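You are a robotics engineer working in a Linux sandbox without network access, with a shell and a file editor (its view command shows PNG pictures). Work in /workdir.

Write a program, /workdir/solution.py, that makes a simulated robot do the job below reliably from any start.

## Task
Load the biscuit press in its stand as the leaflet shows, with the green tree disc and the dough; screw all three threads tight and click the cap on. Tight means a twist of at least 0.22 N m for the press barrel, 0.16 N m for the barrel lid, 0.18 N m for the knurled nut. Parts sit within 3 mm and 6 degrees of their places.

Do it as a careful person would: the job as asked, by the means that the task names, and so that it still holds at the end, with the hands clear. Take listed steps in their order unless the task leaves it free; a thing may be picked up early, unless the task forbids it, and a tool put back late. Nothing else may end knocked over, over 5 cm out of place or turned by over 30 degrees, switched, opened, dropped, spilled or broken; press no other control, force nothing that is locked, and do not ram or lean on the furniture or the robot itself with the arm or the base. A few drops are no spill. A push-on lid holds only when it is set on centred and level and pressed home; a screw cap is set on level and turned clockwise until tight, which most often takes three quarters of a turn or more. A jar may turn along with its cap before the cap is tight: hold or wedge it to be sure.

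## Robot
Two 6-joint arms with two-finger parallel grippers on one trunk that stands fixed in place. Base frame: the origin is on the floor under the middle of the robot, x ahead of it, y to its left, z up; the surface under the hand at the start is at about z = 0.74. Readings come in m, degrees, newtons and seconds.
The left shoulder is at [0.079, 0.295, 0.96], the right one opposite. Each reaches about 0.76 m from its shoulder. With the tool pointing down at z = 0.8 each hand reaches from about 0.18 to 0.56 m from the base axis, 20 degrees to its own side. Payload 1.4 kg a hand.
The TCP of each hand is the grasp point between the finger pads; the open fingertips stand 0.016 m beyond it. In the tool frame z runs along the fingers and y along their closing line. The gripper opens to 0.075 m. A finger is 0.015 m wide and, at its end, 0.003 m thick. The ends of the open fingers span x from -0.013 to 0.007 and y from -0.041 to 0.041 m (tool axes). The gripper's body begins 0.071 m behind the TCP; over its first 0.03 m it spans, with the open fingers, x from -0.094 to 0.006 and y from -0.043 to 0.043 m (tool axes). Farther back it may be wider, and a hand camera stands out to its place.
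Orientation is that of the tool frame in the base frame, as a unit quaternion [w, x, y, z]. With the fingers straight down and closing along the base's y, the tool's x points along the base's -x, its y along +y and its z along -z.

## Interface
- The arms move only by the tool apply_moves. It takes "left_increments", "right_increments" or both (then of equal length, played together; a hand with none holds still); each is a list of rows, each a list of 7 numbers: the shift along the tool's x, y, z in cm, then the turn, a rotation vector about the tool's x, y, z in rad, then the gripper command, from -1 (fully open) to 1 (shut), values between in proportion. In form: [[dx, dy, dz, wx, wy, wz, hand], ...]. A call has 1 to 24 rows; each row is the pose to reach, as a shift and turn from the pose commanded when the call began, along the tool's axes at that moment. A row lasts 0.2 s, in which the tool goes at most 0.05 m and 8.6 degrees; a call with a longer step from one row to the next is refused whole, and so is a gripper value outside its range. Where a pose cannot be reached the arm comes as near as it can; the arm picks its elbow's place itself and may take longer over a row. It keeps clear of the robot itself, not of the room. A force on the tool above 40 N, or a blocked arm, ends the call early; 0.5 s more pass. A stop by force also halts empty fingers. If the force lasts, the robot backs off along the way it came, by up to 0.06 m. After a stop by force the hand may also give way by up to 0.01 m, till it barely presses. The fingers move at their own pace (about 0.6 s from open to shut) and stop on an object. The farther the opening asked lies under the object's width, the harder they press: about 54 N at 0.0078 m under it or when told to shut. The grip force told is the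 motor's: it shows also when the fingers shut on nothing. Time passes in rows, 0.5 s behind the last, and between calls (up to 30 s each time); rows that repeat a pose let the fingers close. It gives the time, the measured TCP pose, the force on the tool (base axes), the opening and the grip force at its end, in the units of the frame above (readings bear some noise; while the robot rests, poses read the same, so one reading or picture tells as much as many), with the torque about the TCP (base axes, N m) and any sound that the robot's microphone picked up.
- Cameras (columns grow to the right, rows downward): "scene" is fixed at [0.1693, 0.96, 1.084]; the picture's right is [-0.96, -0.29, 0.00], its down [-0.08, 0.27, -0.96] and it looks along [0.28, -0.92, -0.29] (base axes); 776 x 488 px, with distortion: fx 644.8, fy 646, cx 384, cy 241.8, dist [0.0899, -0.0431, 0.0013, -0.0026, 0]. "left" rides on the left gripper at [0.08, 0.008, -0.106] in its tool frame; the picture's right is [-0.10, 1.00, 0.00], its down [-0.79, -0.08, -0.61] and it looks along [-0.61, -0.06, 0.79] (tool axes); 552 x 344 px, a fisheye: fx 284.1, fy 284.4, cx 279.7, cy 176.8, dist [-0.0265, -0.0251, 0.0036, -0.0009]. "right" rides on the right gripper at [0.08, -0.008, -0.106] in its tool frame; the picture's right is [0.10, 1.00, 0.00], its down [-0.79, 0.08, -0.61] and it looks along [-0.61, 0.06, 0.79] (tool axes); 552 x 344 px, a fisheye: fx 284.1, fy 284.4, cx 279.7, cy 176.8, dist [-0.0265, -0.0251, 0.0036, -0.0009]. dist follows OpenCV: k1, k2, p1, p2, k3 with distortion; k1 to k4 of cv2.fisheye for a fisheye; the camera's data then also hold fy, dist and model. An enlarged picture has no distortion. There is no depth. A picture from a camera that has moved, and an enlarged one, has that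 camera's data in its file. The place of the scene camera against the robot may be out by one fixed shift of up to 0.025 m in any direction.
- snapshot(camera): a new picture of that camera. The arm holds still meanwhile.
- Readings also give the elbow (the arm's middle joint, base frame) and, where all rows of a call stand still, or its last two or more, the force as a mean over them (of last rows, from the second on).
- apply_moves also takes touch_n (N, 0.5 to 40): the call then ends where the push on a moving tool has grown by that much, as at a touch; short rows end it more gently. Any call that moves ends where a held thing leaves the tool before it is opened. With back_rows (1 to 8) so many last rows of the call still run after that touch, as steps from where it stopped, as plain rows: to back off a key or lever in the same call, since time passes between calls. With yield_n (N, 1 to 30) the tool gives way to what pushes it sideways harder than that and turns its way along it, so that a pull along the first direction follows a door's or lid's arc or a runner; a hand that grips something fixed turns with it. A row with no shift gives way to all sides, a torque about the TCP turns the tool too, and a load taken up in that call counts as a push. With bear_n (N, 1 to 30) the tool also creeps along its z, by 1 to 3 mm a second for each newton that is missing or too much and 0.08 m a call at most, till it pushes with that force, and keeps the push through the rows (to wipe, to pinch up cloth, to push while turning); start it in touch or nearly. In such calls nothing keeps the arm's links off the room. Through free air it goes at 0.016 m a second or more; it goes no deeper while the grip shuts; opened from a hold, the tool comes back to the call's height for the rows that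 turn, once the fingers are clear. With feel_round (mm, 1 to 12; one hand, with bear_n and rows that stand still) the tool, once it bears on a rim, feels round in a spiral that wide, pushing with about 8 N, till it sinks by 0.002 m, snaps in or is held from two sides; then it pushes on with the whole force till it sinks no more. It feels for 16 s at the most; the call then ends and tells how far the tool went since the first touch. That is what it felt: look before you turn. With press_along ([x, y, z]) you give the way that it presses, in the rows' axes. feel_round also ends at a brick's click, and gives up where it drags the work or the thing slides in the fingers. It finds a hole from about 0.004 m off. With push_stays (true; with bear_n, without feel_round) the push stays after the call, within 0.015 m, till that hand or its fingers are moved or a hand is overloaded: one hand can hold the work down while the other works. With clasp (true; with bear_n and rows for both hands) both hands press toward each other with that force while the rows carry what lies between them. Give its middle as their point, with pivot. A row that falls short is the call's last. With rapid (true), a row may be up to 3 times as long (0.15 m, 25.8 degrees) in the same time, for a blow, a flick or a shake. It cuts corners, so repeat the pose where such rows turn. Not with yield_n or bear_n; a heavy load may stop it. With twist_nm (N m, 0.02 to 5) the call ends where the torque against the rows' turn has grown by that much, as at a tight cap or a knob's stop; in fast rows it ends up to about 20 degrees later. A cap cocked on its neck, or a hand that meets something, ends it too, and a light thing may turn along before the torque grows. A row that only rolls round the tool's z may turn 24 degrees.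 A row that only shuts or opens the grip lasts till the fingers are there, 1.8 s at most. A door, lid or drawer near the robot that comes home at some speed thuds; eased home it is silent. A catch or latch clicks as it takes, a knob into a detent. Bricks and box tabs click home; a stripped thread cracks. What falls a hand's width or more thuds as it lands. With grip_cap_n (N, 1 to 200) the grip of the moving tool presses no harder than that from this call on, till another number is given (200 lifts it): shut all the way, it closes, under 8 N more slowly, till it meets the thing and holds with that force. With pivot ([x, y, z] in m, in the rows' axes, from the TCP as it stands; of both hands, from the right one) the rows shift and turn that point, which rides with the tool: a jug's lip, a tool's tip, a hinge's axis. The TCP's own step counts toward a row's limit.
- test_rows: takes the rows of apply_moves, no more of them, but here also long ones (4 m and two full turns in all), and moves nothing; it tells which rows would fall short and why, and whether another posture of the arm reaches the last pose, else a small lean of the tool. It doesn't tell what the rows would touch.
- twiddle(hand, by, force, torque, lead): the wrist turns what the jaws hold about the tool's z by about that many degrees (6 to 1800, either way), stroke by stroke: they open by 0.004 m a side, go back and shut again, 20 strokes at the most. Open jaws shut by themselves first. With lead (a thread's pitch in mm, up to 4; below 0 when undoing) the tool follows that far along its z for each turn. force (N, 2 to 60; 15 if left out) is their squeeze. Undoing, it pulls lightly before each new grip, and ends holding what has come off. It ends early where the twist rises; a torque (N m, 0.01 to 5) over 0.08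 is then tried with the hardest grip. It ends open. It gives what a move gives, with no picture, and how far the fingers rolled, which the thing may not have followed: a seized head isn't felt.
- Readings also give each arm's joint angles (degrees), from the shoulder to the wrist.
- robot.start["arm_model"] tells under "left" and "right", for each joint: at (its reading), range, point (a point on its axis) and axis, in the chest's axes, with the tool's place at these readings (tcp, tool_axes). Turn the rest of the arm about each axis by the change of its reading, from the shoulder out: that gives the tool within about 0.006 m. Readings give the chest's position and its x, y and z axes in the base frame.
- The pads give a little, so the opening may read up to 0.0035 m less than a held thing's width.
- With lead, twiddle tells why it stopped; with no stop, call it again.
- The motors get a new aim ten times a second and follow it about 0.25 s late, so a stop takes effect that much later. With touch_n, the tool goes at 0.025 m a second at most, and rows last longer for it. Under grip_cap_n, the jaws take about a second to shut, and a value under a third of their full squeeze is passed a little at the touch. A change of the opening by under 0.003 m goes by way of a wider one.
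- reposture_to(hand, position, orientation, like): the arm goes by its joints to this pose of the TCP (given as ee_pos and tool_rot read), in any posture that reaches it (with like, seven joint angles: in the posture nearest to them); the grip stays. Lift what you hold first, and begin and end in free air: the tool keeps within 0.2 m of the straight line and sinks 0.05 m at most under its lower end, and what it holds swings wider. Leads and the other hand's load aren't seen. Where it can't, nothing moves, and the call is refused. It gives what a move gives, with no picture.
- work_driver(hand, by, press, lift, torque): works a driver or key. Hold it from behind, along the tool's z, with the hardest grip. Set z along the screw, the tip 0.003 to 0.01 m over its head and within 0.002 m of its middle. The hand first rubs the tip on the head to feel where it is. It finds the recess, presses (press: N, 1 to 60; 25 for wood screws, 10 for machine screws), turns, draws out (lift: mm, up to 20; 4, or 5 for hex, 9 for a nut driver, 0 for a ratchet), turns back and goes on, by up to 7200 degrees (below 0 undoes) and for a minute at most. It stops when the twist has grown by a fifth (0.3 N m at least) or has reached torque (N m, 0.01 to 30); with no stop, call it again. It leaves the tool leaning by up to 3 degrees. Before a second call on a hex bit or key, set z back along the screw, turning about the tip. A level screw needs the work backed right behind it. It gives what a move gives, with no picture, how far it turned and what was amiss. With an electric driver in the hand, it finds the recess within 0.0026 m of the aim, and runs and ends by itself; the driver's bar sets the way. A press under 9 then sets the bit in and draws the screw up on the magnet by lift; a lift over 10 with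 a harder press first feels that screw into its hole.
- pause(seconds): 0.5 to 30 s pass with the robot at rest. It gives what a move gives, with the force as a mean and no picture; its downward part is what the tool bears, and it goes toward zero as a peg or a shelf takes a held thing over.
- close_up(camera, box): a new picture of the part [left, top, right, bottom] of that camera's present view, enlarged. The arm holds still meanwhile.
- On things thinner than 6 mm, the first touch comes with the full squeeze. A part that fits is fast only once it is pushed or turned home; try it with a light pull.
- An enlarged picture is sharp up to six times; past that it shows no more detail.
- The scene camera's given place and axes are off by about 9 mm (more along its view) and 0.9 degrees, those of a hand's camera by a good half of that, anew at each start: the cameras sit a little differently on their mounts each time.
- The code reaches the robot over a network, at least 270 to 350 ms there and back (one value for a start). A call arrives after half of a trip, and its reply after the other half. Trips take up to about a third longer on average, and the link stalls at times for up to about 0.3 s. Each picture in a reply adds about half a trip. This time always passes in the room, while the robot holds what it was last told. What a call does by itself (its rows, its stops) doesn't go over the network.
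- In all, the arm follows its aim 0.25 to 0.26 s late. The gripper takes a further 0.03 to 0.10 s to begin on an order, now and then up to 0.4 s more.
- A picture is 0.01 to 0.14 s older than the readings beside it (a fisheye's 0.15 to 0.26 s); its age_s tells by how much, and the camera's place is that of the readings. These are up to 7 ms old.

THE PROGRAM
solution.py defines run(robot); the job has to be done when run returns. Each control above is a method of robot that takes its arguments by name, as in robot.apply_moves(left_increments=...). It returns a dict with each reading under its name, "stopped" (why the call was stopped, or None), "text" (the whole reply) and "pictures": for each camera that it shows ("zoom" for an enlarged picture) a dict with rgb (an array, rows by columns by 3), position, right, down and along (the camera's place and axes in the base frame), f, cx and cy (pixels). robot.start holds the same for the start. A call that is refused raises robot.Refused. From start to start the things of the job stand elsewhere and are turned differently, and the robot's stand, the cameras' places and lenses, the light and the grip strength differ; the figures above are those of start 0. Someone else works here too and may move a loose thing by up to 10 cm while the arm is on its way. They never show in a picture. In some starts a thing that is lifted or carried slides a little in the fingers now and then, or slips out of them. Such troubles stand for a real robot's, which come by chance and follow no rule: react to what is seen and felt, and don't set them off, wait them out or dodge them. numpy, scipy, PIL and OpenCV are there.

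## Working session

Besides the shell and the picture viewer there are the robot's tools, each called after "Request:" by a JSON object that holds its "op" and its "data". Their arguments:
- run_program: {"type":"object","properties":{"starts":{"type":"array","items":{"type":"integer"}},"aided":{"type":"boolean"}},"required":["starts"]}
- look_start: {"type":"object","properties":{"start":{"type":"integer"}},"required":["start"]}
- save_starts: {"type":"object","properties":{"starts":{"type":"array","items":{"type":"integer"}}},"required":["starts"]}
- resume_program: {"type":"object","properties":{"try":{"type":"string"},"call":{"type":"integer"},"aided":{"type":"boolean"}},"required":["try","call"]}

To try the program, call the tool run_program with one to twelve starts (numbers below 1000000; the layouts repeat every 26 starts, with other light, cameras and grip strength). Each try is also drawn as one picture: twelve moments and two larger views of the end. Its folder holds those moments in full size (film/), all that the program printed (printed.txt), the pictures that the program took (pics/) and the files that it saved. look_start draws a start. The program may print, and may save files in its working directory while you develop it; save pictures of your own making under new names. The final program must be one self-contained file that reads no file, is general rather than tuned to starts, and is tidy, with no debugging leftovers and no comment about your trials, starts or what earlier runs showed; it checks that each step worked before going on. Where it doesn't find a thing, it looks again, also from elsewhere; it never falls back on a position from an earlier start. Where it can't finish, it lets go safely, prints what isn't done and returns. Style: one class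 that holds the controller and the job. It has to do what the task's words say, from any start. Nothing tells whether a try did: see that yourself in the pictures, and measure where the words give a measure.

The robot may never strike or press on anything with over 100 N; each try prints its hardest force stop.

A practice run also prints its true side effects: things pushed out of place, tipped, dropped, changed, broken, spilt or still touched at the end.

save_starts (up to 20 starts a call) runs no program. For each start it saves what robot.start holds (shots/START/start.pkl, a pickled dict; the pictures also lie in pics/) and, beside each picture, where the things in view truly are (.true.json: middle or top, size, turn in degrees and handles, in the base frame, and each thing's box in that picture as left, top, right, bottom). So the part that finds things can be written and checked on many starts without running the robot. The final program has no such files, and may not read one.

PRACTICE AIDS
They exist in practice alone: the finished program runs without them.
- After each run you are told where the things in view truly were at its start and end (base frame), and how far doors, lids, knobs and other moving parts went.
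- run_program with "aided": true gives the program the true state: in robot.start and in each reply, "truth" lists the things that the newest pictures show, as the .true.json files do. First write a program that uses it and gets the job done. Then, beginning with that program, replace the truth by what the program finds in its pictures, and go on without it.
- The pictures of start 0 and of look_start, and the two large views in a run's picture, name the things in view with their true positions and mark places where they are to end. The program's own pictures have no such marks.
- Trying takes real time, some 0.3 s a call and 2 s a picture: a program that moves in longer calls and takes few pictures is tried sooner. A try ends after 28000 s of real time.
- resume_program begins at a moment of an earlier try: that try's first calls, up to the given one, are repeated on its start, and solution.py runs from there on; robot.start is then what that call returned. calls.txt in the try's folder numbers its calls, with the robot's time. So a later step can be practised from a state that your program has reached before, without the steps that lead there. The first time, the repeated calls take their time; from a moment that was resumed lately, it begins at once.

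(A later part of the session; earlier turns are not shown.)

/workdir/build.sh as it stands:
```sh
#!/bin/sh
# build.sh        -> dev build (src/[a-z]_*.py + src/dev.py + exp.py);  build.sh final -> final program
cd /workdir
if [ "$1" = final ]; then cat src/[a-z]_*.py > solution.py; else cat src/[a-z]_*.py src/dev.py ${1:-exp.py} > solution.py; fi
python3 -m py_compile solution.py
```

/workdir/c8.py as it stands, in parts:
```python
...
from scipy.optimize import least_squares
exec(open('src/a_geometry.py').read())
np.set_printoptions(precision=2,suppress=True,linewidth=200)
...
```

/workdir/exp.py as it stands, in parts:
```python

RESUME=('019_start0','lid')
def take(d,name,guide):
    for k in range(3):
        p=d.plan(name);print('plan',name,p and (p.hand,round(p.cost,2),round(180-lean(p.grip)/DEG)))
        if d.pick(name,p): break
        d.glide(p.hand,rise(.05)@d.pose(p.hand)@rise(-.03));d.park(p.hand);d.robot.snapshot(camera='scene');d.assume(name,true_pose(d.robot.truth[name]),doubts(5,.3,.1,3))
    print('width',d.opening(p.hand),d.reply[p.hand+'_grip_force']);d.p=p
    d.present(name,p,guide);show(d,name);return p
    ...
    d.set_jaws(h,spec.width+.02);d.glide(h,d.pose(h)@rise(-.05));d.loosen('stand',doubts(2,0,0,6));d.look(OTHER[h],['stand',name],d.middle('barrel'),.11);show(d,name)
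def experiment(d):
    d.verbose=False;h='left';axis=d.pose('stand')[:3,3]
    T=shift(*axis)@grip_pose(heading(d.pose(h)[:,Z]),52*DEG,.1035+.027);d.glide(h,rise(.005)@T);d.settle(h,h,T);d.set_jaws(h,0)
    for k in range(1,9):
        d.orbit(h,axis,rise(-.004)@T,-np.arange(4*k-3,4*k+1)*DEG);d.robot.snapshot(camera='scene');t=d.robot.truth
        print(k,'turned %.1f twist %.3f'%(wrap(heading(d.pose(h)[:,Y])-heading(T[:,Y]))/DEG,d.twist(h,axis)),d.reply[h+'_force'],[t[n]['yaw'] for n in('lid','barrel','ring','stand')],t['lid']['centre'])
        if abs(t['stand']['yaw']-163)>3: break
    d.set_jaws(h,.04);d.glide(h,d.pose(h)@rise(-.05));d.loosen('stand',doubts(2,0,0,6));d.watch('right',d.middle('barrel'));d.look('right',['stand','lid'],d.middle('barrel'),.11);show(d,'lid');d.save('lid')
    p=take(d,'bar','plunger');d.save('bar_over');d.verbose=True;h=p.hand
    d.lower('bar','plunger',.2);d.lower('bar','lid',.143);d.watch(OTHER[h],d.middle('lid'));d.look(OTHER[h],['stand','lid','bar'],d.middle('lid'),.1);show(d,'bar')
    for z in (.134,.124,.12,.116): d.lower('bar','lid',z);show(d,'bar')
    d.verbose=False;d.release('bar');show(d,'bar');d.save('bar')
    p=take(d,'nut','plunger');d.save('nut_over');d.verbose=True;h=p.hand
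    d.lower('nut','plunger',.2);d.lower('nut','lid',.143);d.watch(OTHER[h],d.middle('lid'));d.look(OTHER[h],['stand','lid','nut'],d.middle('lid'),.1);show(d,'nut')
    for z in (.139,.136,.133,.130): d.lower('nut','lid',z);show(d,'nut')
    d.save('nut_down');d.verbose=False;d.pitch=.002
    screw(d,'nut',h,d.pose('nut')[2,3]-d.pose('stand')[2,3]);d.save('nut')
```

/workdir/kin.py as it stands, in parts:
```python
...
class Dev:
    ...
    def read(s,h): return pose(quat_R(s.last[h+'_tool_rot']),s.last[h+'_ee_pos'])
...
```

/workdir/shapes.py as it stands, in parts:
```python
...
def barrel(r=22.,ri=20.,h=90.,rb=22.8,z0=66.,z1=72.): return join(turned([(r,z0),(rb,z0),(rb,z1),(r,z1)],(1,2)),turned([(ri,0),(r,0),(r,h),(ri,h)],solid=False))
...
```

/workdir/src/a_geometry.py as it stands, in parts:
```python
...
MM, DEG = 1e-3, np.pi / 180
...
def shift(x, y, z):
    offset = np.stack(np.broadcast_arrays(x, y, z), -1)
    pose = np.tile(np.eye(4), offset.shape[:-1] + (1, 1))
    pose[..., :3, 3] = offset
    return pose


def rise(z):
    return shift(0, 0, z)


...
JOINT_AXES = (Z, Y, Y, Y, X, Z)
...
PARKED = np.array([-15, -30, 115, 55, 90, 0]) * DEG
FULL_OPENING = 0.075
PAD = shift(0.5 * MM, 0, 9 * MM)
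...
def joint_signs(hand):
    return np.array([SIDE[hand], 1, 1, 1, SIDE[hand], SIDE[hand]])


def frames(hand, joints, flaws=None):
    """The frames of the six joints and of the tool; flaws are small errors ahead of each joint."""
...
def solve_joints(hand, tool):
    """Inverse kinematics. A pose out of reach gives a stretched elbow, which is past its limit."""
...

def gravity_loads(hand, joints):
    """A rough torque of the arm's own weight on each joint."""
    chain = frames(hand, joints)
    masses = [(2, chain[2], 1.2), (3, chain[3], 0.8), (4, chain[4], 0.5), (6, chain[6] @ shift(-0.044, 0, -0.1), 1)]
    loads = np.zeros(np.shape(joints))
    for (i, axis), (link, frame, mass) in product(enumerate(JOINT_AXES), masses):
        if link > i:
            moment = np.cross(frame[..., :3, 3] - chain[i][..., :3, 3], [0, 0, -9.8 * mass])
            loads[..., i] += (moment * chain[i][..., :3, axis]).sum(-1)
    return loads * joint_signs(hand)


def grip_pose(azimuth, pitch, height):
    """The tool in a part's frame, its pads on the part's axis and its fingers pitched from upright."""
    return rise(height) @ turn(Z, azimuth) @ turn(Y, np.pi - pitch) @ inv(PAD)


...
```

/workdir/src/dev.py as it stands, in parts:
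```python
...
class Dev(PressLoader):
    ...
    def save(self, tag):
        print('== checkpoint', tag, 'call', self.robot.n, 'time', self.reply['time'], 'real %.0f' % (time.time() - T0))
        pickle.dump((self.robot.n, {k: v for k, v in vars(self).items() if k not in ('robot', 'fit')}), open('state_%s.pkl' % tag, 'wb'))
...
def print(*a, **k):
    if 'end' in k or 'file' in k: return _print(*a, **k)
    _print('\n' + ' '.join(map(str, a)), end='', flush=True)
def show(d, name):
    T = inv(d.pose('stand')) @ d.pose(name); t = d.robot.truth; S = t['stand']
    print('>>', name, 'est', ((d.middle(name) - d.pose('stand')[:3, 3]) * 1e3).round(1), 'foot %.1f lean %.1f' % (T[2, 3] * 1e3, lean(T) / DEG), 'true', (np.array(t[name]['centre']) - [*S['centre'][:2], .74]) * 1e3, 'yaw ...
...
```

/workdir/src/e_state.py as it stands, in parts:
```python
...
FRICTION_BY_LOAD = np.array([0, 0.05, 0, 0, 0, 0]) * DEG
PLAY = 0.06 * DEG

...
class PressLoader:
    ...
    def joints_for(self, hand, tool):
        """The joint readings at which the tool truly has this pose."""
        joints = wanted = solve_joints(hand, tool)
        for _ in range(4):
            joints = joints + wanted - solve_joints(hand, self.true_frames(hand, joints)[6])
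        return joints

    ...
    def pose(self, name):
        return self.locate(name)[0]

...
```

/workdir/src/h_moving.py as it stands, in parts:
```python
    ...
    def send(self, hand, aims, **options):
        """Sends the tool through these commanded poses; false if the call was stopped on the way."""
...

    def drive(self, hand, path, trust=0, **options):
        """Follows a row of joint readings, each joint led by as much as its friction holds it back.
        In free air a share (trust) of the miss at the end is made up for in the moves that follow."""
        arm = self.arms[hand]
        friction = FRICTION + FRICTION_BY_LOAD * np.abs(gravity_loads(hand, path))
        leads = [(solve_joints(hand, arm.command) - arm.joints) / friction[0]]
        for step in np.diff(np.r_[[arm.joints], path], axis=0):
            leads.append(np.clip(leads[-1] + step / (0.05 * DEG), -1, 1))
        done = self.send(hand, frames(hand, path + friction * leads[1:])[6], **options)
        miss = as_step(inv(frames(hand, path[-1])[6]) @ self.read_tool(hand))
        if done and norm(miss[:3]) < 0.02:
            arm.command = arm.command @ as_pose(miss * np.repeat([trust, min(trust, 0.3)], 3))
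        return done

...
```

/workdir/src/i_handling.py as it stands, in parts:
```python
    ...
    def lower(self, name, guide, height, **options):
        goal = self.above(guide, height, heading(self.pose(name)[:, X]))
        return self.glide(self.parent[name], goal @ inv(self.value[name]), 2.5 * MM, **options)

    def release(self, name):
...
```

```bash
cd /workdir && ./lg | grep -v 'snapshot taken'
```

```text
1 turned -2.2 twist 0.290 [-1.7, -1.3, 3.4] [91.0, -9.0, -139.0, 163.0] [0.422, 0.078, 0.861]
2 turned -6.3 twist 0.357 [-0.8, -2.8, 1.8] [91.0, -10.0, -139.0, 163.0] [0.423, 0.079, 0.861]
3 turned -9.7 twist 0.311 [-1.8, -1.3, 2.3] [91.0, -10.0, -139.0, 163.0] [0.423, 0.078, 0.861]
4 turned -13.9 twist 0.263 [-1.0, 0.0, 2.5] [90.0, -10.0, -139.0, 163.0] [0.423, 0.078, 0.861]
5 turned -17.7 twist 0.334 [-0.5, -0.5, 1.6] [90.0, -10.0, -139.0, 163.0] [0.423, 0.079, 0.861]
6 turned -21.8 twist 0.421 [-3.4, 0.2, 3.5] [90.0, -10.0, -139.0, 163.0] [0.423, 0.078, 0.861]
7 turned -25.6 twist 0.317 [-1.8, 0.2, 2.4] [90.0, -10.0, -139.0, 163.0] [0.423, 0.078, 0.861]
8 turned -29.2 twist 0.500 [-2.1, -0.8, 2.8] [90.0, -11.0, -139.0, 163.0] [0.424, 0.078, 0.861]
   #362r stand 0.69/1/2.4 lid 0.70/5/2.4
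>> lid est [ -0.1  -1.  121. ] foot 103.5 lean 0.2 true [  0.   0. 121.] yaw 90.0 tilt 0 stand [0.422, 0.078] 163.0
== checkpoint lid call 362 time 702.9 real 39
plan bar ('right', np.float64(3.89), 51)
   #365r bar 0.56/2/1.9
   #367r MISS-bar 0.27/2/1.1
plan bar ('right', np.float64(3.9), 51)
   #372r bar 0.54/1/2.6
   #374r bar 0.57/4/2.8
width 0.0364 53.6
   #380l MISS-stand 0.00 plunger 0.84/0/1.5 bar 0.62/3/2.5
   #381r MISS-stand 0.00 plunger 0.69/1/1.1 bar 0.61/1/0.4
   #383l MISS-stand 0.00 plunger 0.83/0/2.3 bar 0.58/1/3.0
   #384r MISS-stand 0.00 plunger 0.68/0/0.4 bar 0.60/0/0.3
>> bar est [ -0.2  -0.1 230. ] foot 225.5 lean 0.2 true [  0.   1. 230.] yaw -106.0 tilt 2 stand [0.422, 0.078] 163.0
== checkpoint bar_over call 384 time 740.6 real 65
   #385 right 11 {} p [415.61  75.01 955.23] lag [-1.05  1.04 -6.38] F [-0.9, 0.5, 1.0] M [-0.04, 0.0, -0.01] w 0.0364 54.6
   #386 right 23 {} p [416.79  72.31 898.08] lag [-0.83 -0.31 -6.15] F [-0.1, -0.2, 0.8] M [-0.04, 0.02, -0.05] w 0.0364 54.3
   #387 left 9 {} p [376.08 202.27 889.34] lag [-1.04 -3.48 -1.83] F [-0.2, 0.7, 1.2] M [0.04, 0.07, -0.01] w 0.0396 0.0
   #388l stand 0.88/1/0.9 lid 0.62/1/0.6 bar 0.54/1/0.5
>> bar est [  0.5  -2.8 145.9] foot 141.4 lean 0.5 true [  0.  -2. 146.] yaw -107.0 tilt 1 stand [0.422, 0.078] 163.0
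   #389 right 4 {} p [416.29  74.82 892.67] lag [-2.68 -0.26 -9.59] F [0.8, 1.0, 0.9] M [-0.06, 0.06, -0.02] w 0.0364 54.5
>> bar est [  0.2  -0.  141. ] foot 136.5 lean 0.3 true [  0.   0. 141.] yaw -107.0 tilt 2 stand [0.422, 0.078] 163.0
   #390 right 5 {} p [415.23  74.99 879.86] lag [-1.36 -0.89 -6.74] F [-0.9, -0.3, 1.6] M [0.04, 0.05, 0.05] w 0.0364 54.9
>> bar est [ -0.8   0.1 128.2] foot 123.7 lean 0.1 true [  0.   0. 128.] yaw -107.0 tilt 2 stand [0.422, 0.078] 163.0
   #391 right 2 {} p [416.94  73.39 876.09] lag [-0.31 -2.01 -7.01] F [0.0, 0.1, 0.2] M [-0.02, 0.02, 0.0] w 0.0364 54.3
>> bar est [  0.9  -1.5 124.4] foot 119.9 lean 0.0 true [  0.   0. 124.] yaw -107.0 tilt 2 stand [0.422, 0.078] 163.0
   #392 right 2 {} p [415.45  75.67 874.18] lag [-2.04 -1.33 -9.12] F [-0.2, -1.0, 2.7] M [-0.04, 0.07, 0.02] w 0.0364 54.0
>> bar est [ -0.6   0.9 122.5] foot 118.0 lean 0.4 true [  0.   0. 123.] yaw -107.0 tilt 2 stand [0.422, 0.078] 163.0
   #396l stand 0.94/0/0.1 MISS-ring 0.35/0/0.5 MISS-disc 0.00 barrel 0.41/1/0.3 MISS-dough 0.19/2/1.0 plunger 0.73/0/0.2 lid 0.68/1/0.5 bar 0.52/1/0.9
   #397r stand 0.75/4/1.5 ring 0.47/1/0.4 MISS-disc 0.00 MISS-barrel 0.35/1/0.8 MISS-dough 0.29/2/1.1 plunger 0.56/1/0.8 lid 0.63/1/0.4 bar 0.48/2/0.8
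>> bar est [  0.5  -0.6 122.8] foot 118.3 lean 0.5 true [  0.   0. 123.] yaw -107.0 tilt 0 stand [0.422, 0.078] 163.0
== checkpoint bar call 397 time 763.9 real 87
plan nut ('left', np.float64(3.25), 48)
   #400l nut 0.69/1/3.7
   #402l nut 0.56/1/0.9
width 0.0302 54.2
   #408r MISS-stand 0.00 plunger 0.74/6/3.1 nut 0.71/1/1.9
   #409l MISS-stand 0.00 plunger 0.87/3/1.4 nut 0.64/1/0.7
   #411r MISS-stand 0.00 plunger 0.75/0/0.8 nut 0.56/2/1.7
   #412l MISS-stand 0.00 plunger 0.92/0/0.5 nut 0.60/0/0.2
>> nut est [  0.2   0.9 231.9] foot 225.9 lean 0.2 true [  0.   1. 232.] yaw 174.0 tilt 0 stand [0.422, 0.078] 163.0
== checkpoint nut_over call 412 time 793.1 real 109
   #413 left 11 {} p [419.06  83.04 956.54] lag [-0.3  -0.42 -4.82] F [0.1, -1.0, 1.0] M [0.06, 0.04, 0.0] w 0.0302 54.2
   #414 left 23 {} p [421.23  85.17 897.84] lag [-0.23  1.63 -3.58] F [-0.8, 0.3, -0.2] M [0.0, 0.05, 0.01] w 0.0302 53.8
   #415 right 9 {} p [323.39 -12.95 895.47] lag [-0.9   0.84 -4.06] F [-0.3, 0.2, 1.6] M [-0.01, 0.02, 0.01] w 0.0751 0.1
   #416r stand 0.77/3/1.4 lid 0.66/0/0.7 nut 0.66/0/0.3
>> nut est [  0.7   0.6 146.9] foot 140.9 lean 0.7 true [  0.   1. 147.] yaw 175.0 tilt 1 stand [0.422, 0.078] 163.0
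   #417 left 1 {} p [419.74  83.06 895.95] lag [-0.6  -0.57  2.52] F [1.7, -0.1, -0.7] M [0.02, 0.04, -0.02] w 0.0302 53.9
>> nut est [ -0.9  -1.5 144.9] foot 138.9 lean 0.5 true [  0.   1. 144.] yaw 175.0 tilt 1 stand [0.422, 0.078] 163.0
   #418 left 2 {} p [420.72  84.58 892.95] lag [-0.    2.17 -5.58] F [0.5, -0.8, 1.1] M [0.02, 0.01, 0.01] w 0.0302 54.2
>> nut est [  0.2  -0.  142. ] foot 136.0 lean 0.2 true [  0.   1. 142.] yaw 175.0 tilt 0 stand [0.422, 0.078] 163.0
   #419 left 2 {} p [419.33  82.82 890.33] lag [-0.87  0.66 -6.07] F [-0.2, 1.3, 2.0] M [0.01, 0.04, 0.01] w 0.0302 54.5
>> nut est [ -1.2  -1.8 139.3] foot 133.3 lean 0.1 true [  0.   0. 139.] yaw 175.0 tilt 0 stand [0.422, 0.078] 163.0
   #420 left 2 {} p [420.41  84.71 889.86] lag [ 0.29  2.13 -8.53] F [-1.9, 1.3, 3.0] M [0.07, 0.07, 0.03] w 0.0302 54.1
>> nut est [ -0.1   0.1 138.9] foot 132.9 lean 0.2 true [  0.   1. 139.] yaw 175.0 tilt 0 stand [0.422, 0.078] 163.0
== checkpoint nut_down call 420 time 810.9 real 127
stroke 0 True 70..-10 tot 10 dz 0.03 twist 0.077 w 0.0302 [-3.4, 0.3, 1.0]
   #422r stand 0.74/0/0.1 nut 0.55/0/0.6
>> nut est [  0.2  -0.  139.3] foot 133.3 lean 0.4 true [  0.   1. 139.] yaw 165.0 tilt 0 stand [0.422, 0.078] 163.0
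regrip miss [-0.08 -1.82 -0.17]
stroke 1 True 70..-10 tot 90 dz -0.88 twist 0.084 w 0.0307 [-2.5, 1.3, 0.5]
regrip miss [-0.12  0.08  0.69]
stroke 2 True 70..-10 tot 170 dz -0.70 twist 0.025 w 0.0309 [-3.1, 1.3, 2.1]
   #431r stand 0.71/1/0.4 nut 0.54/0/0.6
>> nut est [  0.2  -0.1 138.7] foot 132.7 lean 0.4 true [  0.   0. 138.] yaw 5.0 tilt 0 stand [0.422, 0.078] 163.0
regrip miss [ 0.55 -0.78  0.15]
stroke 3 True 70..-10 tot 250 dz -1.02 twist 0.060 w 0.0301 [-4.0, -0.1, 0.6]
regrip miss [-0.08  0.39 -0.52]
stroke 4 True 70..-10 tot 330 dz -0.51 twist 0.092 w 0.0307 [-4.0, 0.1, 0.9]
   #440r stand 0.72/0/0.4 nut 0.48/1/1.3
>> nut est [  0.4  -0.1 137.5] foot 131.5 lean 0.7 true [  0.   0. 137.] yaw -155.0 tilt 0 stand [0.422, 0.078] 163.0
regrip miss [ 0.41  0.64 -0.14]
stroke 5 True 70..-10 tot 410 dz -0.52 twist 0.073 w 0.0309 [-4.1, -0.1, 1.7]
regrip miss [ 0.11 -1.25 -0.23]
stroke 6 True 70..-10 tot 490 dz -0.74 twist 0.078 w 0.0303 [-3.1, 0.0, 1.2]
   #449r stand 0.69/0/0.2 nut 0.50/0/0.9
>> nut est [  0.3  -0.  136.6] foot 130.6 lean 0.6 true [  0.   0. 136.] yaw 45.0 tilt 0 stand [0.422, 0.078] 163.0
regrip miss [-0.45  0.61  0.73]
stroke 7 True 70..-10 tot 569 dz -0.38 twist 0.077 w 0.0307 [-4.5, -0.2, 1.6]
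regrip miss [ 0.56 -0.01  0.57]
stroke 8 True 70..-10 tot 649 dz -0.73 twist 0.033 w 0.0308 [-2.4, -0.3, 1.5]
   #458r stand 0.67/1/0.3 nut 0.54/0/0.9
>> nut est [  0.5   0.1 135.9] foot 129.9 lean 0.7 true [  0.   0. 135.] yaw -114.0 tilt 0 stand [0.422, 0.078] 163.0
regrip miss [ 0.14  0.07 -0.39]
stroke 9 True 70..-10 tot 729 dz -0.83 twist 0.033 w 0.0302 [-2.7, 0.6, 1.3]
regrip miss [-0.02 -1.41 -0.24]
stroke 10 True 70..-10 tot 808 dz -0.43 twist 0.055 w 0.0307 [-2.7, -0.2, 1.7]
   #467r stand 0.69/0/0.3 nut 0.46/0/1.0
>> nut est [  0.5   0.1 135. ] foot 129.0 lean 0.7 true [  0.   0. 135.] yaw 86.0 tilt 0 stand [0.422, 0.078] 163.0
regrip miss [-1.14  0.89 -0.16]
stroke 11 True 70..-10 tot 888 dz -0.92 twist 0.058 w 0.0306 [-2.9, 0.5, 2.1]
regrip miss [-0.45 -0.03  0.25]
stroke 12 True 70..-10 tot 968 dz -0.84 twist 0.076 w 0.0299 [-4.4, 0.8, 1.7]
   #476r stand 0.67/0/0.3 nut 0.43/0/0.9
>> nut est [  0.5   0.2 134.1] foot 128.1 lean 0.7 true [  0.   0. 134.] yaw -73.0 tilt 0 stand [0.422, 0.078] 163.0
regrip miss [ 0.38  0.5  -0.05]
stroke 13 True 70..-10 tot 1048 dz -0.67 twist 0.072 w 0.0306 [-2.4, 0.5, 0.9]
regrip miss [-0.14  0.08 -0.19]
   #484 apply_moves stopped in row 9 (left hand): the torque grew by the amount asked; the commanded pose is now the measured one 
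   #484 left 16 {'twist_nm': 0.2} p [418.73  83.41 885.06] lag [ 2.46  5.2  -7.77] F [0.5, 0.1, 1.8] M [0.09, 0.03, -0.03] w 0.0309 54.0
stroke 14 False 70..-10 tot 1086 dz 0.04 twist -0.032 w 0.0309 [0.5, 0.1, 1.8]
   #485r stand 0.70/0/0.3 MISS-nut 0.31/0/0.6
>> nut est [  0.5   0.2 134.1] foot 128.1 lean 0.7 true [  1.   0. 133.] yaw 169.0 tilt 1 stand [0.422, 0.078] 163.0
0 turned 29.72 twist 0.346 [-1.5, 0.3, -1.4] [-0.16, -0.19, 0.34]
1 turned 26.21 twist 0.384 [-2.1, -1.0, -1.6] [-0.04, -0.12, 0.37]
2 turned 22.89 twist 0.608 [-2.4, -1.3, -2.0] [-0.06, -0.11, 0.59]
   #491r stand 0.70/0/0.4 nut 0.44/0/0.8
>> nut est [  0.5   0.2 133.3] foot 127.3 lean 0.8 true [  0.   0. 133.] yaw 160.0 tilt 0 stand [0.421, 0.079] 163.0
== checkpoint nut call 491 time 977.9 real 361
```

```bash
cd /workdir
python3 - <<'E'
s=open('exp.py').read()
s=s.replace("RESUME=('019_start0','lid')","RESUME=('020_start0','nut')")
s=s[:s.index('def experiment')]+'''def experiment(d):
    d.verbose=False
    p=take(d,'cap','plunger');d.save('cap_over');d.verbose=True;h=p.hand
    for z in np.arange(.220,.170,-.004):
        d.lower('cap','plunger',z);text=d.reply['text'];d.robot.snapshot(camera='scene');show(d,'cap');print(d.robot.truth['plunger']['centre'])
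        if 'click' in text: print(text,list(d.reply));break
    d.lower('cap','plunger',d.pose('cap')[2,3]-.74);d.lower('cap','plunger',d.pose('cap')[2,3]-.74+.004);d.robot.snapshot(camera='scene');show(d,'cap');print(d.robot.truth['plunger']['centre'])
    d.lower('cap','plunger',d.pose('cap')[2,3]-.74-.004)
    d.release('cap');show(d,'cap')
'''
open('exp.py','w').write(s)
E
./build.sh
```

```text
(no output)
```

Request:
{"op": "resume_program", "data": {"try": "020_start0", "call": 491, "aided": true}}

```text
start 0: the program ran to its end; ended at 1061 s after 57 calls; force stops 0; side effects: bp dough broken; picture: runs/021_start0/film.png
truly, at the start (base frame, m): filling stand middle [0.421, 0.078, 0.752], turned 164.0 degrees; disc ring middle [0.31, 0.33, 0.749], turned -86.0 degrees; tree disc middle [0.523, 0.338, 0.76], turned -80.0 degrees; chilled dough roll middle [0.489, 0.523, 0.772], turned -20.0 degrees; press plunger middle [0.366, -0.205, 0.807], turned -42.0 degrees; finger bar middle [0.523, -0.134, 0.744], turned -121.0 degrees; press barrel middle [0.377, 0.243, 0.785], turned -148.0 degrees; barrel lid middle [0.592, 0.155, 0.757], turned -73.0 degrees; knurled nut middle [0.287, -0.14, 0.746], turned -178.0 degrees; push cap middle [0.37, -0.078, 0.753], turned -21.0 degrees; heart disc middle [0.536, 0.261, 0.76], turned -80.0 degrees; disc rest middle [0.523, 0.338, 0.749], turned -80.0 degrees; star disc middle [0.51, 0.415, 0.76], turned -80.0 degrees; dough coaster middle [0.35, 0.475, 0.743], turned -90.0 degrees
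truly, at the end (base frame, m): filling stand middle [0.421, 0.079, 0.752], turned 163.0 degrees; disc ring middle [0.421, 0.079, 0.763], turned -138.0 degrees; tree disc middle [0.422, 0.079, 0.76], turned -89.0 degrees; chilled dough roll middle [0.422, 0.082, 0.795], turned -92.0 degrees; press plunger middle [0.421, 0.079, 0.895], turned -6.0 degrees; finger bar middle [0.422, 0.079, 0.863], turned -107.0 degrees; press barrel middle [0.421, 0.079, 0.808], turned -9.0 degrees; barrel lid middle [0.421, 0.079, 0.861], turned 91.0 degrees; knurled nut middle [0.421, 0.079, 0.873], turned 162.0 degrees; push cap middle [0.421, 0.078, 0.965], turned -16.0 degrees; heart disc middle [0.536, 0.261, 0.76], turned -80.0 degrees; disc rest middle [0.523, 0.338, 0.749], turned -80.0 degrees; dough coaster middle [0.35, 0.475, 0.743], turned -90.0 degrees; biscuit press leaflet middle [0.779, 0.031, 0.873], turned -100.0 degrees; star disc middle [0.51, 0.415, 0.76], turned -80.0 degrees
calls 548 pics 8 real 104 in calls 103
```

```bash
cd /workdir && ./lg | grep -v 'snapshot taken' | cut -c1-150
```

```text
plan cap ('right', np.float64(0.63), 45)
   #494r cap 0.73/0/0.6
   #496r cap 0.65/10/2.1
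width 0.0365 54.0
   #504l MISS-stand 0.00 plunger 0.66/1/2.6 cap 0.65/2/2.5
   #505r MISS-stand 0.00 plunger 0.80/0/0.4 cap 0.65/3/1.8
   #509l MISS-stand 0.00 plunger 0.65/1/3.2 cap 0.55/5/1.5
   #510r MISS-stand 0.00 plunger 0.73/4/1.1 cap 0.59/1/0.8
>> cap est [ -0.9   1.2 240. ] foot 227.0 lean 0.1 true [  1.  -1. 240.] yaw -16.0 tilt 0 stand [0.421, 0.079] 163.0
== checkpoint cap_over call 513 time 1014.2 real 26
   #514 right 3 {} p [416.33  74.07 984.97] lag [ 0.41 -0.73 -9.09] F [-0.3, -0.1, 1.1] M [-0.03, 0.02, -0.01] w 0.0365 53.8
>> cap est [  1.3  -0.3 234.6] foot 221.6 lean 0.1 true [  2.   0. 235.] yaw -16.0 tilt 0 stand [0.421, 0.079] 163.0
[0.422, 0.079, 0.895]
   #516 right 3 {} p [415.29  75.38 980.28] lag [-1.47  0.64 -8.37] F [-0.5, -0.3, 0.3] M [-0.02, -0.01, 0.03] w 0.0365 53.7
>> cap est [  0.3   1.  229.9] foot 216.9 lean 0.1 true [  2.   0. 230.] yaw -16.0 tilt 0 stand [0.421, 0.079] 163.0
[0.422, 0.079, 0.896]
   #518 right 2 {} p [416.03  74.54 978.6 ] lag [-0.69 -0.24 -6.25] F [0.5, -0.6, -0.1] M [0.01, 0.04, -0.04] w 0.0365 53.9
>> cap est [  1.1   0.2 228.3] foot 215.3 lean 0.1 true [  2.   0. 228.] yaw -16.0 tilt 0 stand [0.421, 0.079] 163.0
[0.422, 0.079, 0.896]
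   #520 right 3 {} p [416.3   75.96 975.69] lag [ -2.57  -0.02 -11.8 ] F [0.7, 0.6, 1.4] M [-0.07, 0.01, 0.03] w 0.0365 53.6
>> cap est [  1.4   1.6 225.4] foot 212.4 lean 0.6 true [  3.   1. 225.] yaw -16.0 tilt 0 stand [0.421, 0.079] 163.0
[0.422, 0.079, 0.896]
   #522 right 4 {} p [417.56  78.29 974.46] lag [ -3.68  -2.63 -14.62] F [-0.2, -0.6, 3.3] M [-0.04, -0.02, 0.0] w 0.0365 53.6
>> cap est [  2.7   4.1 224.3] foot 211.3 lean 1.3 true [  4.   3. 224.] yaw -16.0 tilt 1 stand [0.421, 0.079] 163.0
[0.423, 0.08, 0.894]
   #524 right 5 {} p [419.42  77.14 971.57] lag [ -3.49  -3.53 -15.75] F [-2.2, -2.8, 2.2] M [0.05, 0.02, -0.02] w 0.0365 54.2
>> cap est [  4.7   2.9 221.5] foot 208.5 lean 1.5 true [  5.   3. 222.] yaw -16.0 tilt 1 stand [0.421, 0.079] 163.0
[0.424, 0.081, 0.892]
   #526 right 6 {} p [418.74  79.01 970.45] lag [ -5.34  -3.02 -18.67] F [-0.1, -0.2, 3.2] M [-0.04, 0.01, -0.01] w 0.0365 54.3
>> cap est [  4.    4.8 220.4] foot 207.4 lean 1.8 true [  6.   4. 221.] yaw -16.0 tilt 2 stand [0.421, 0.079] 163.0
[0.424, 0.081, 0.891]
   #528 right 7 {} p [420.59  80.25 969.43] lag [ -6.1   -5.39 -21.68] F [-0.1, 0.3, 3.4] M [-0.03, 0.03, 0.01] w 0.0365 54.0
>> cap est [  5.9   6.2 219.5] foot 206.5 lean 2.6 true [  7.   6. 220.] yaw -16.0 tilt 2 stand [0.421, 0.079] 163.0
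[0.426, 0.083, 0.89]
   #530 right 8 {} p [420.92  81.31 967.81] lag [ -9.27  -7.57 -25.87] F [-0.4, -0.1, 3.7] M [-0.02, 0.02, -0.01] w 0.0365 53.9
>> cap est [  6.3   7.3 217.9] foot 205.0 lean 3.0 true [  8.   7. 219.] yaw -16.0 tilt 3 stand [0.421, 0.079] 163.0
[0.426, 0.083, 0.888]
   #532 right 9 {} p [422.24  82.29 967.08] lag [ -9.92  -9.26 -29.19] F [0.2, -0.7, 4.7] M [-0.01, 0.01, 0.02] w 0.0365 53.7
>> cap est [  7.7   8.3 217.3] foot 204.3 lean 3.5 true [  9.   8. 218.] yaw -16.0 tilt 3 stand [0.421, 0.079] 163.0
[0.427, 0.084, 0.888]
   #534 right 11 {} p [423.26  83.36 966.66] lag [-11.83  -9.54 -32.81] F [-0.2, -0.6, 4.6] M [-0.03, 0.0, 0.08] w 0.0365 53.7
>> cap est [  8.8   9.4 217. ] foot 204.0 lean 4.0 true [ 10.   9. 218.] yaw -16.0 tilt 4 stand [0.421, 0.079] 163.0
[0.428, 0.085, 0.888]
   #536 right 12 {} p [423.9   85.82 965.91] lag [-12.42 -12.15 -36.08] F [0.1, -0.2, 5.3] M [-0.03, 0.05, -0.01] w 0.0365 54.7
>> cap est [  9.5  12.  216.3] foot 203.4 lean 4.8 true [ 12.  11. 217.] yaw -16.0 tilt 4 stand [0.421, 0.079] 163.0
[0.429, 0.086, 0.887]
   #538 right 14 {} p [427.64  85.39 964.89] lag [-13.03 -14.8  -39.11] F [-1.4, -1.1, 5.0] M [-0.07, 0.07, 0.01] w 0.0365 54.1
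>> cap est [ 13.4  11.7 215.5] foot 202.6 lean 5.9 true [ 14.  12. 217.] yaw -16.0 tilt 5 stand [0.421, 0.079] 163.0
[0.431, 0.088, 0.887]
   #540 right 9 {} p [416.44  76.98 972.28] lag [ -2.61  -0.74 -10.73] F [-0.9, -1.5, 1.4] M [-0.03, 0.0, 0.01] w 0.0365 53.8
   #541 right 2 {} p [414.83  74.13 977.05] lag [-0.    0.78  2.06] F [-2.0, -2.2, -0.8] M [0.01, -0.05, 0.01] w 0.0365 54.0
>> cap est [ -0.1  -0.4 226.7] foot 213.7 lean 0.2 true [  1.  -1. 227.] yaw -16.0 tilt 1 stand [0.421, 0.079] 163.0
[0.421, 0.079, 0.895]
   #543 right 2 {} p [415.44  77.5  975.58] lag [ -1.53  -1.79 -10.15] F [0.1, 0.0, 1.8] M [-0.03, 0.06, 0.0] w 0.0365 54.0
   #544 right 1 {'grip_cap_n': 200} p [415.64  77.3  975.28] lag [-1.73 -1.59 -9.85] F [0.6, 0.6, 1.4] M [0.0, 0.02, 0.02] w 0.0543 0.1
   #545 right 4 {} p [ 391.69   56.34 1009.02] lag [-2.91 -1.74 -0.3 ] F [2.5, 1.3, 0.7] M [0.02, -0.02, 0.03] w 0.0543 0.0
   #546 right 1 {'grip_cap_n': 200} p [ 391.8    56.04 1008.23] lag [-3.01 -1.44  0.5 ] F [1.8, 0.4, 0.8] M [0.0, -0.01, 0.01] w 0.0749 0.1
   #547l MISS-stand 0.00 MISS-ring 0.00 MISS-disc 0.00 MISS-barrel 0.00 MISS-dough 0.00 plunger 0.79/1/2.4 MISS-lid 0.00 MISS-bar 0.12/1/1.1 nut 0.70/
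   #548r MISS-stand 0.00 MISS-ring 0.00 MISS-disc 0.00 MISS-barrel 0.00 MISS-dough 0.00 plunger 0.83/1/0.6 lid 0.62/0/0.3 bar 0.45/3/0.6 nut 0.60/2/0.
>> cap est [ -0.1  -0.3 225.3] foot 212.3 lean 0.1 true [  0.  -1. 225.] yaw -16.0 tilt 0 stand [0.421, 0.079] 163.0
```

```bash
cd /workdir && grep -i -n 'click\|sound\|hear' runs/0*/log.txt runs/021_start0/calls.txt | head; grep 'snapshot taken' runs/021_start0/log.txt | sort -k3 | uniq -f1; ls runs/00[1-6]*/pics | head -80 | tr '\n' ' '; ls v
```

```text
   #515 snapshot taken 
runs/003_start0/pics: 000_left.json 000_left.png 000_right.json 000_right.png 000_scene.json 000_scene.png 001_zoom.json 001_zoom.png 002_zoom.json 002_zoom.png 003_zoom.json 003_zoom.png 004_zoom.json 004_zoom.png 005_zoom.json 005_zoom.png 006_zoom.json 006_zoom.png 007_zoom.json 007_zoom.png 008_zoom.json 008_zoom.png 009_zoom.json 009_zoom.png 011_zoom.json 011_zoom.png 012_zoom.json 012_zoom.png  runs/004_start0/pics: 000_left.json 000_left.png 000_right.json 000_right.png 000_scene.json 000_scene.png 006_zoom.json 006_zoom.png 008_zoom.json 008_zoom.png 012_zoom.json 012_zoom.png 014_zoom.json 014_zoom.png 015_left.json 015_left.png 016_zoom.json 016_zoom.png 017_zoom.json 017_zoom.png  runs/005_start0/pics: 000_left.json 000_left.png 000_right.json 000_right.png 000_scene.json 000_scene.png  runs/006_start0/pics: 000_left.json 000_left.png 000_right.json 000_right.png 000_scene.json 000_scene.png a.png
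b.png
leaf.png
parts.png
```

View /workdir/runs/021_start0/film.png

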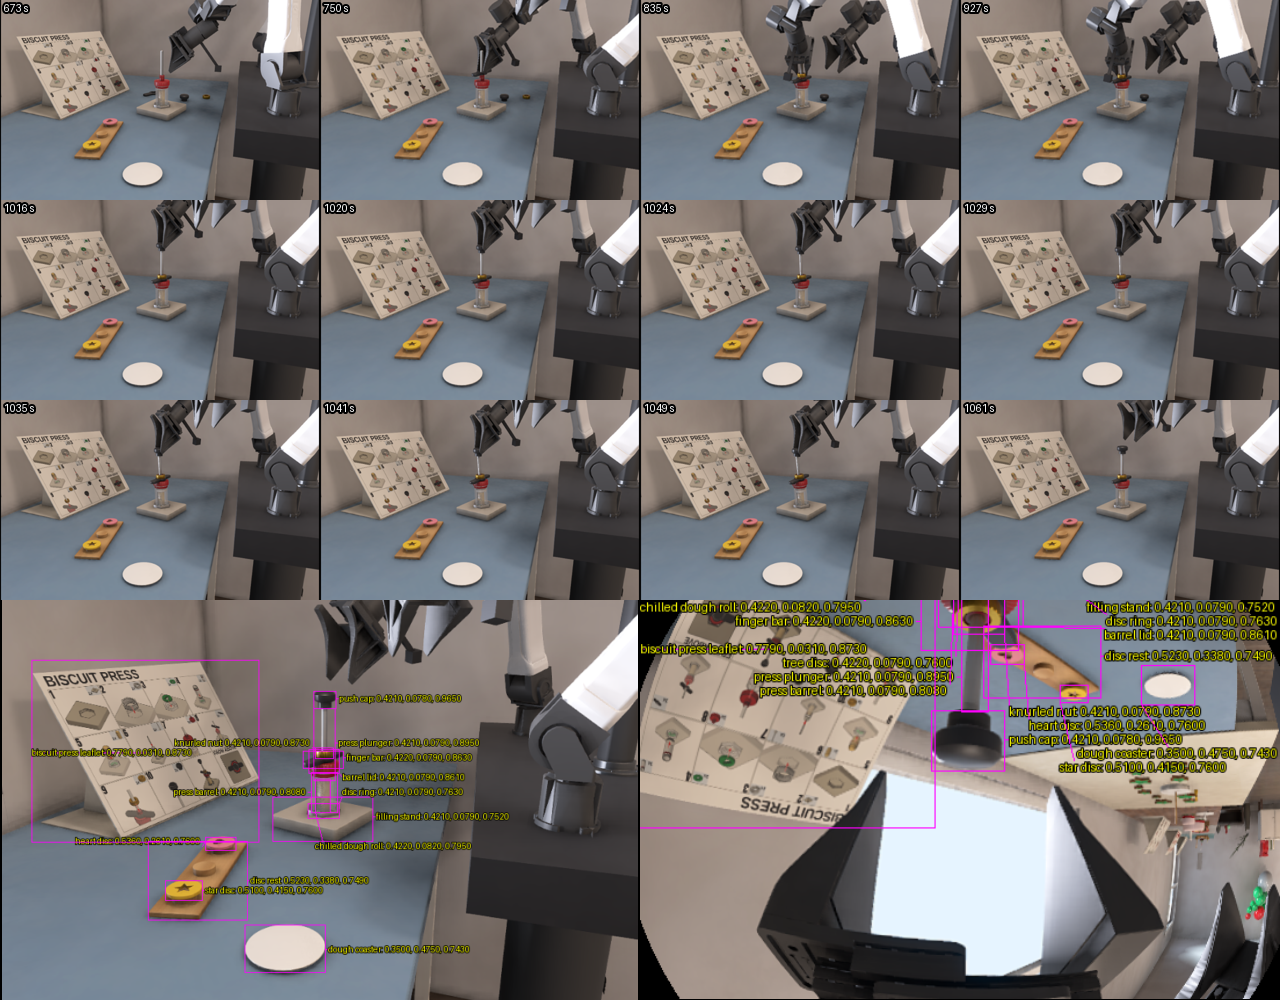

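View /workdir/v/leaf.png

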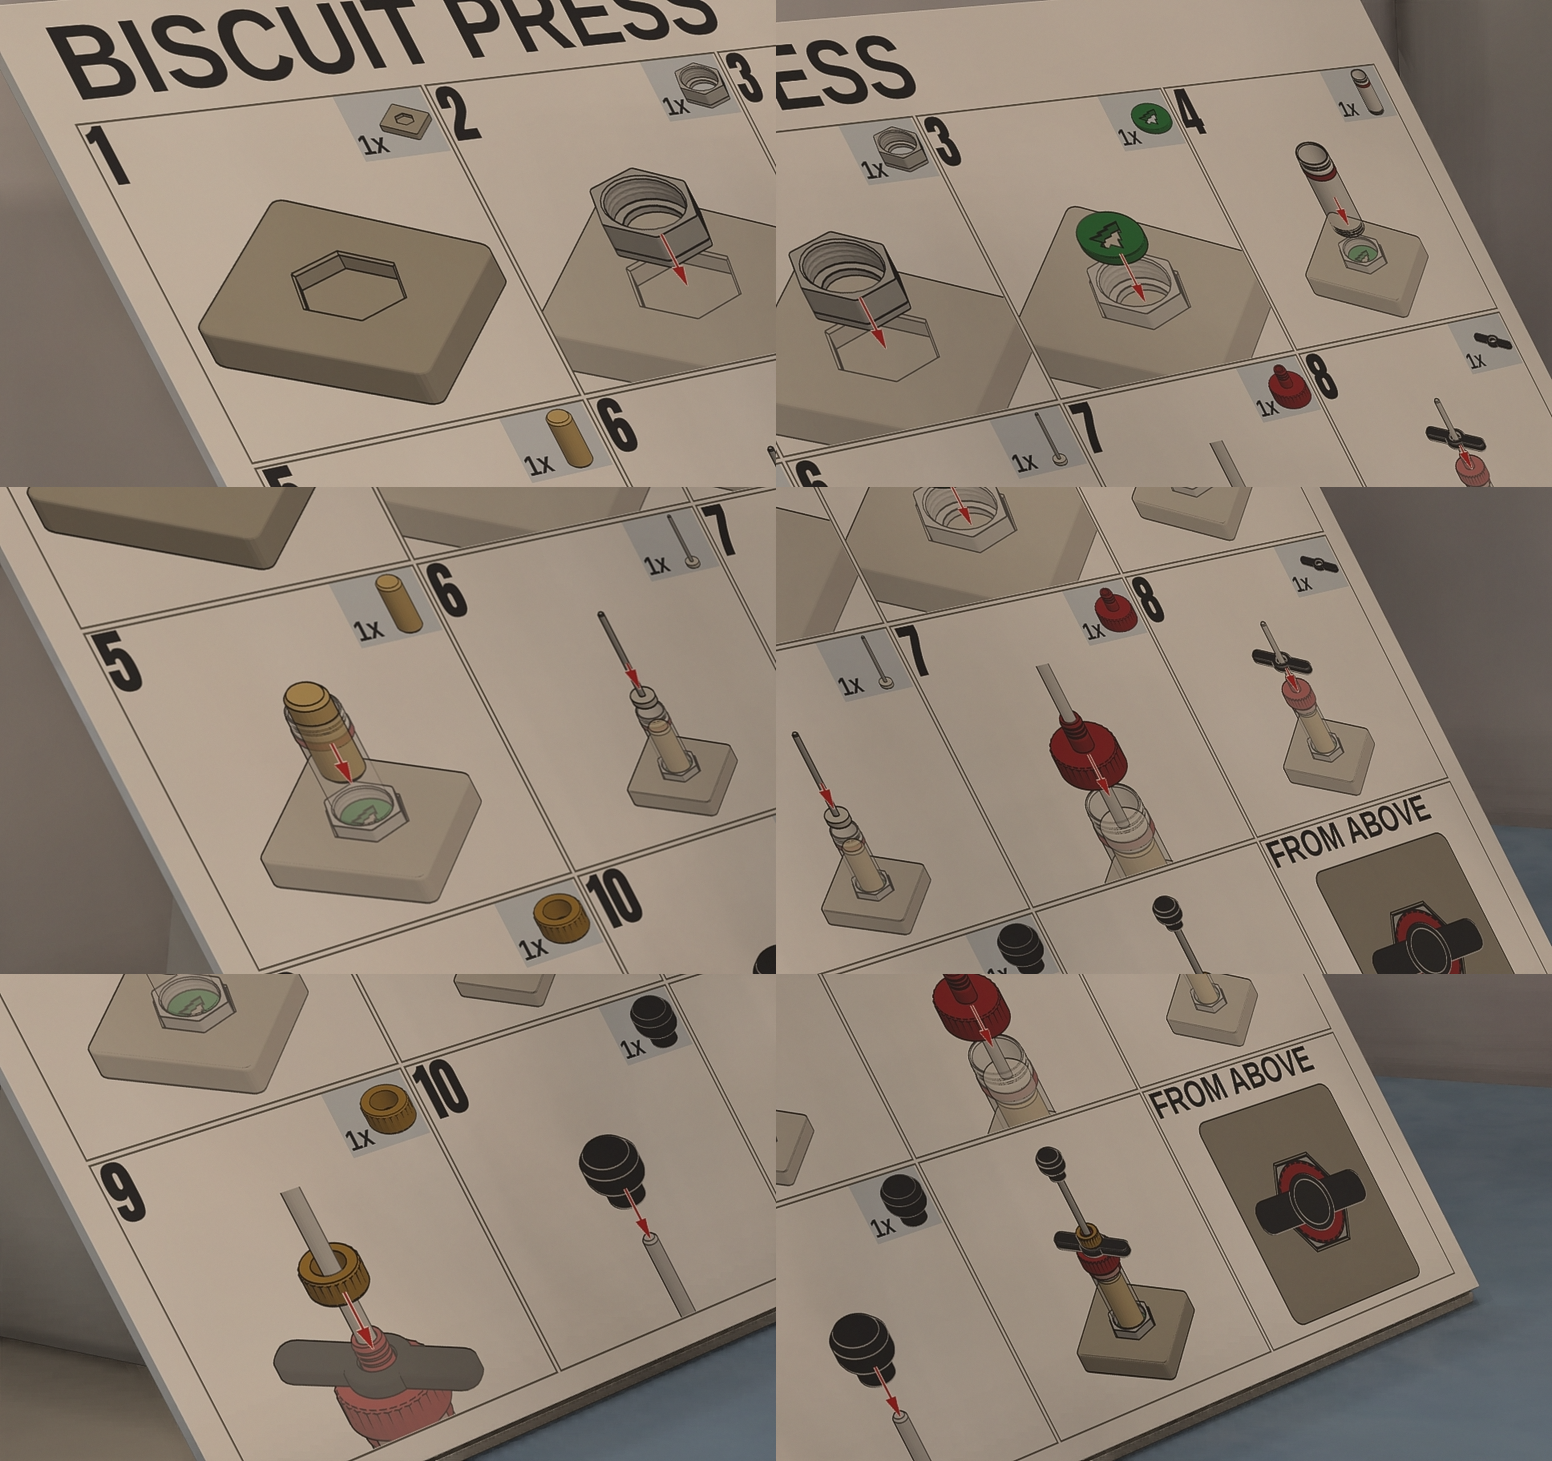

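```bash
cd /workdir && python3 - <<'E'
p='src/a_geometry.py';s=open(p).read()
a=s.index('def gravity_loads');b=s.index('def grip_pose')
s=s[:a]+'''def joint_loads(hand, joints, weights):
    """The torque on each joint from weights, each given as (frame, place in that frame, newtons)."""
    chain, loads = frames(hand, joints), np.zeros(np.shape(joints))
    for (i, axis), (link, place, weight) in product(enumerate(JOINT_AXES), weights):
        if link > i:
            moment = np.cross((chain[link] @ place - chain[i])[..., :3, 3], [0, 0, -weight])
            loads[..., i] += (moment * chain[i][..., :3, axis]).sum(-1)
    return loads * joint_signs(hand)


'''+s[b:]
s=s.replace('FULL_OPENING = 0.075','ARM_WEIGHTS = [(2, rise(0), 11.8), (3, rise(0), 7.8), (4, rise(0), 4.9), (6, shift(-0.044, 0, -0.1), 9.8)]\nFULL_OPENING = 0.075')
open(p,'w').write(s)
import re
for p in('src/e_state.py','src/h_moving.py'):
    s=open(p).read();s=re.sub(r'gravity_loads\((\w+), (\w+)\)',r'joint_loads(\1, \2, ARM_WEIGHTS)',s)
    s=s.replace('PLAY = 0.06','STIFFNESS = np.array([80, 80, 80, 10, 10, 10])\nPLAY = 0.06')
    s=s.replace('def drive(self, hand, path, trust=0, **options)','def drive(self, hand, path, trust=0, push=0, **options)')
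    s=s.replace('''        done = self.send(hand, frames(hand, path + friction * leads[1:])[6], **options)''','''        strain = joint_loads(hand, path, [(6, PAD, 1)]) * np.reshape(push, (-1, 1)) / STIFFNESS
        done = self.send(hand, frames(hand, path + friction * leads[1:] + strain)[6], **options)''')
    open(p,'w').write(s)
s=open('exp.py').read()
s=s.replace("RESUME=('020_start0','nut')","RESUME=('021_start0','cap_over')")
s=s[:s.index('def experiment')]+'''def experiment(d):
    d.verbose=True;h=d.p.hand
    d.lower('cap','plunger',.212);T=d.pose(h);f0=0
    for f in (3,6,9,12,15,18,22,26):
        T[2,3]=d.pose(h)[2,3];q=d.joints_for(h,T)
        d.drive(h,np.array([q]*4),push=np.linspace(f0,f,4));f0=f;text=d.reply['text'];print(f,'lagq',(solve_joints(h,d.arms[h].command)-d.arms[h].joints)/DEG,'load',joint_loads(h,q,[(6,PAD,f)]));d.robot.snapshot(camera='scene');show(d,'cap');print(d.robot.truth['plunger']['centre'],d.robot.truth['dough']['centre'],d.robot.truth['dough']['size'])
        if 'click' in text or norm((d.pose(h)-T)[:2,3])>.012: print(list(d.reply));break
    d.drive(h,np.array([q]*6),push=np.linspace(f,0,6));d.lower('cap','plunger',.211);d.robot.snapshot(camera='scene');show(d,'cap');print(d.robot.truth['plunger']['centre'])
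    d.lower('cap','plunger',.218);d.robot.snapshot(camera='scene');show(d,'cap');print(d.robot.truth['plunger']['centre'])
'''
open('exp.py','w').write(s)
E
./build.sh
```

```text
(no output)
```

Request:
{"op": "resume_program", "data": {"try": "021_start0", "call": 513, "aided": true}}

```text
start 0: the program ran to its end; ended at 1031 s after 14 calls; force stops 0; side effects: bp dough broken; bp knob is still touched; picture: runs/022_start0/film.png
truly, at the start (base frame, m): filling stand middle [0.421, 0.078, 0.752], turned 164.0 degrees; disc ring middle [0.31, 0.33, 0.749], turned -86.0 degrees; tree disc middle [0.523, 0.338, 0.76], turned -80.0 degrees; chilled dough roll middle [0.489, 0.523, 0.772], turned -20.0 degrees; press plunger middle [0.366, -0.205, 0.807], turned -42.0 degrees; finger bar middle [0.523, -0.134, 0.744], turned -121.0 degrees; press barrel middle [0.377, 0.243, 0.785], turned -148.0 degrees; barrel lid middle [0.592, 0.155, 0.757], turned -73.0 degrees; knurled nut middle [0.287, -0.14, 0.746], turned -178.0 degrees; push cap middle [0.37, -0.078, 0.753], turned -21.0 degrees; heart disc middle [0.536, 0.261, 0.76], turned -80.0 degrees; disc rest middle [0.523, 0.338, 0.749], turned -80.0 degrees; star disc middle [0.51, 0.415, 0.76], turned -80.0 degrees; dough coaster middle [0.35, 0.475, 0.743], turned -90.0 degrees
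truly, at the end (base frame, m): filling stand middle [0.421, 0.079, 0.752], turned 163.0 degrees; disc ring middle [0.422, 0.079, 0.764], turned -139.0 degrees; tree disc middle [0.422, 0.079, 0.761], turned -90.0 degrees; chilled dough roll middle [0.423, 0.082, 0.776], turned -93.0 degrees; press plunger middle [0.425, 0.081, 0.873], turned -5.0 degrees; finger bar middle [0.424, 0.081, 0.863], turned -108.0 degrees; press barrel middle [0.423, 0.08, 0.809], turned -11.0 degrees; barrel lid middle [0.424, 0.081, 0.861], turned 90.0 degrees; knurled nut middle [0.424, 0.081, 0.874], turned 160.0 degrees; push cap middle [0.426, 0.082, 0.941], turned -16.0 degrees; heart disc middle [0.536, 0.261, 0.76], turned -80.0 degrees; disc rest middle [0.523, 0.338, 0.749], turned -80.0 degrees; biscuit press leaflet middle [0.779, 0.031, 0.873], turned -100.0 degrees; star disc middle [0.51, 0.415, 0.76], turned -80.0 degrees; dough coaster middle [0.35, 0.475, 0.743], turned -90.0 degrees
^^^^^^^^^^^^^^^^^^^^^^^^^^
  File "solution.py", line 984, in call
    t0 = time.time(); r = getattr(s.r, name)(**kw); s.real += time.time() - t0; s.n += 1; s.take(r); s.pics += name == 'close_up'
                          ~~~~~~~~~~~~~~~~~~^^^^^^
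           ~~~~~~~~~~~~^^
Refused: row 1 steps farther than a row can; nothing moved

calls 526 pics 0 real 32 in calls 31
```

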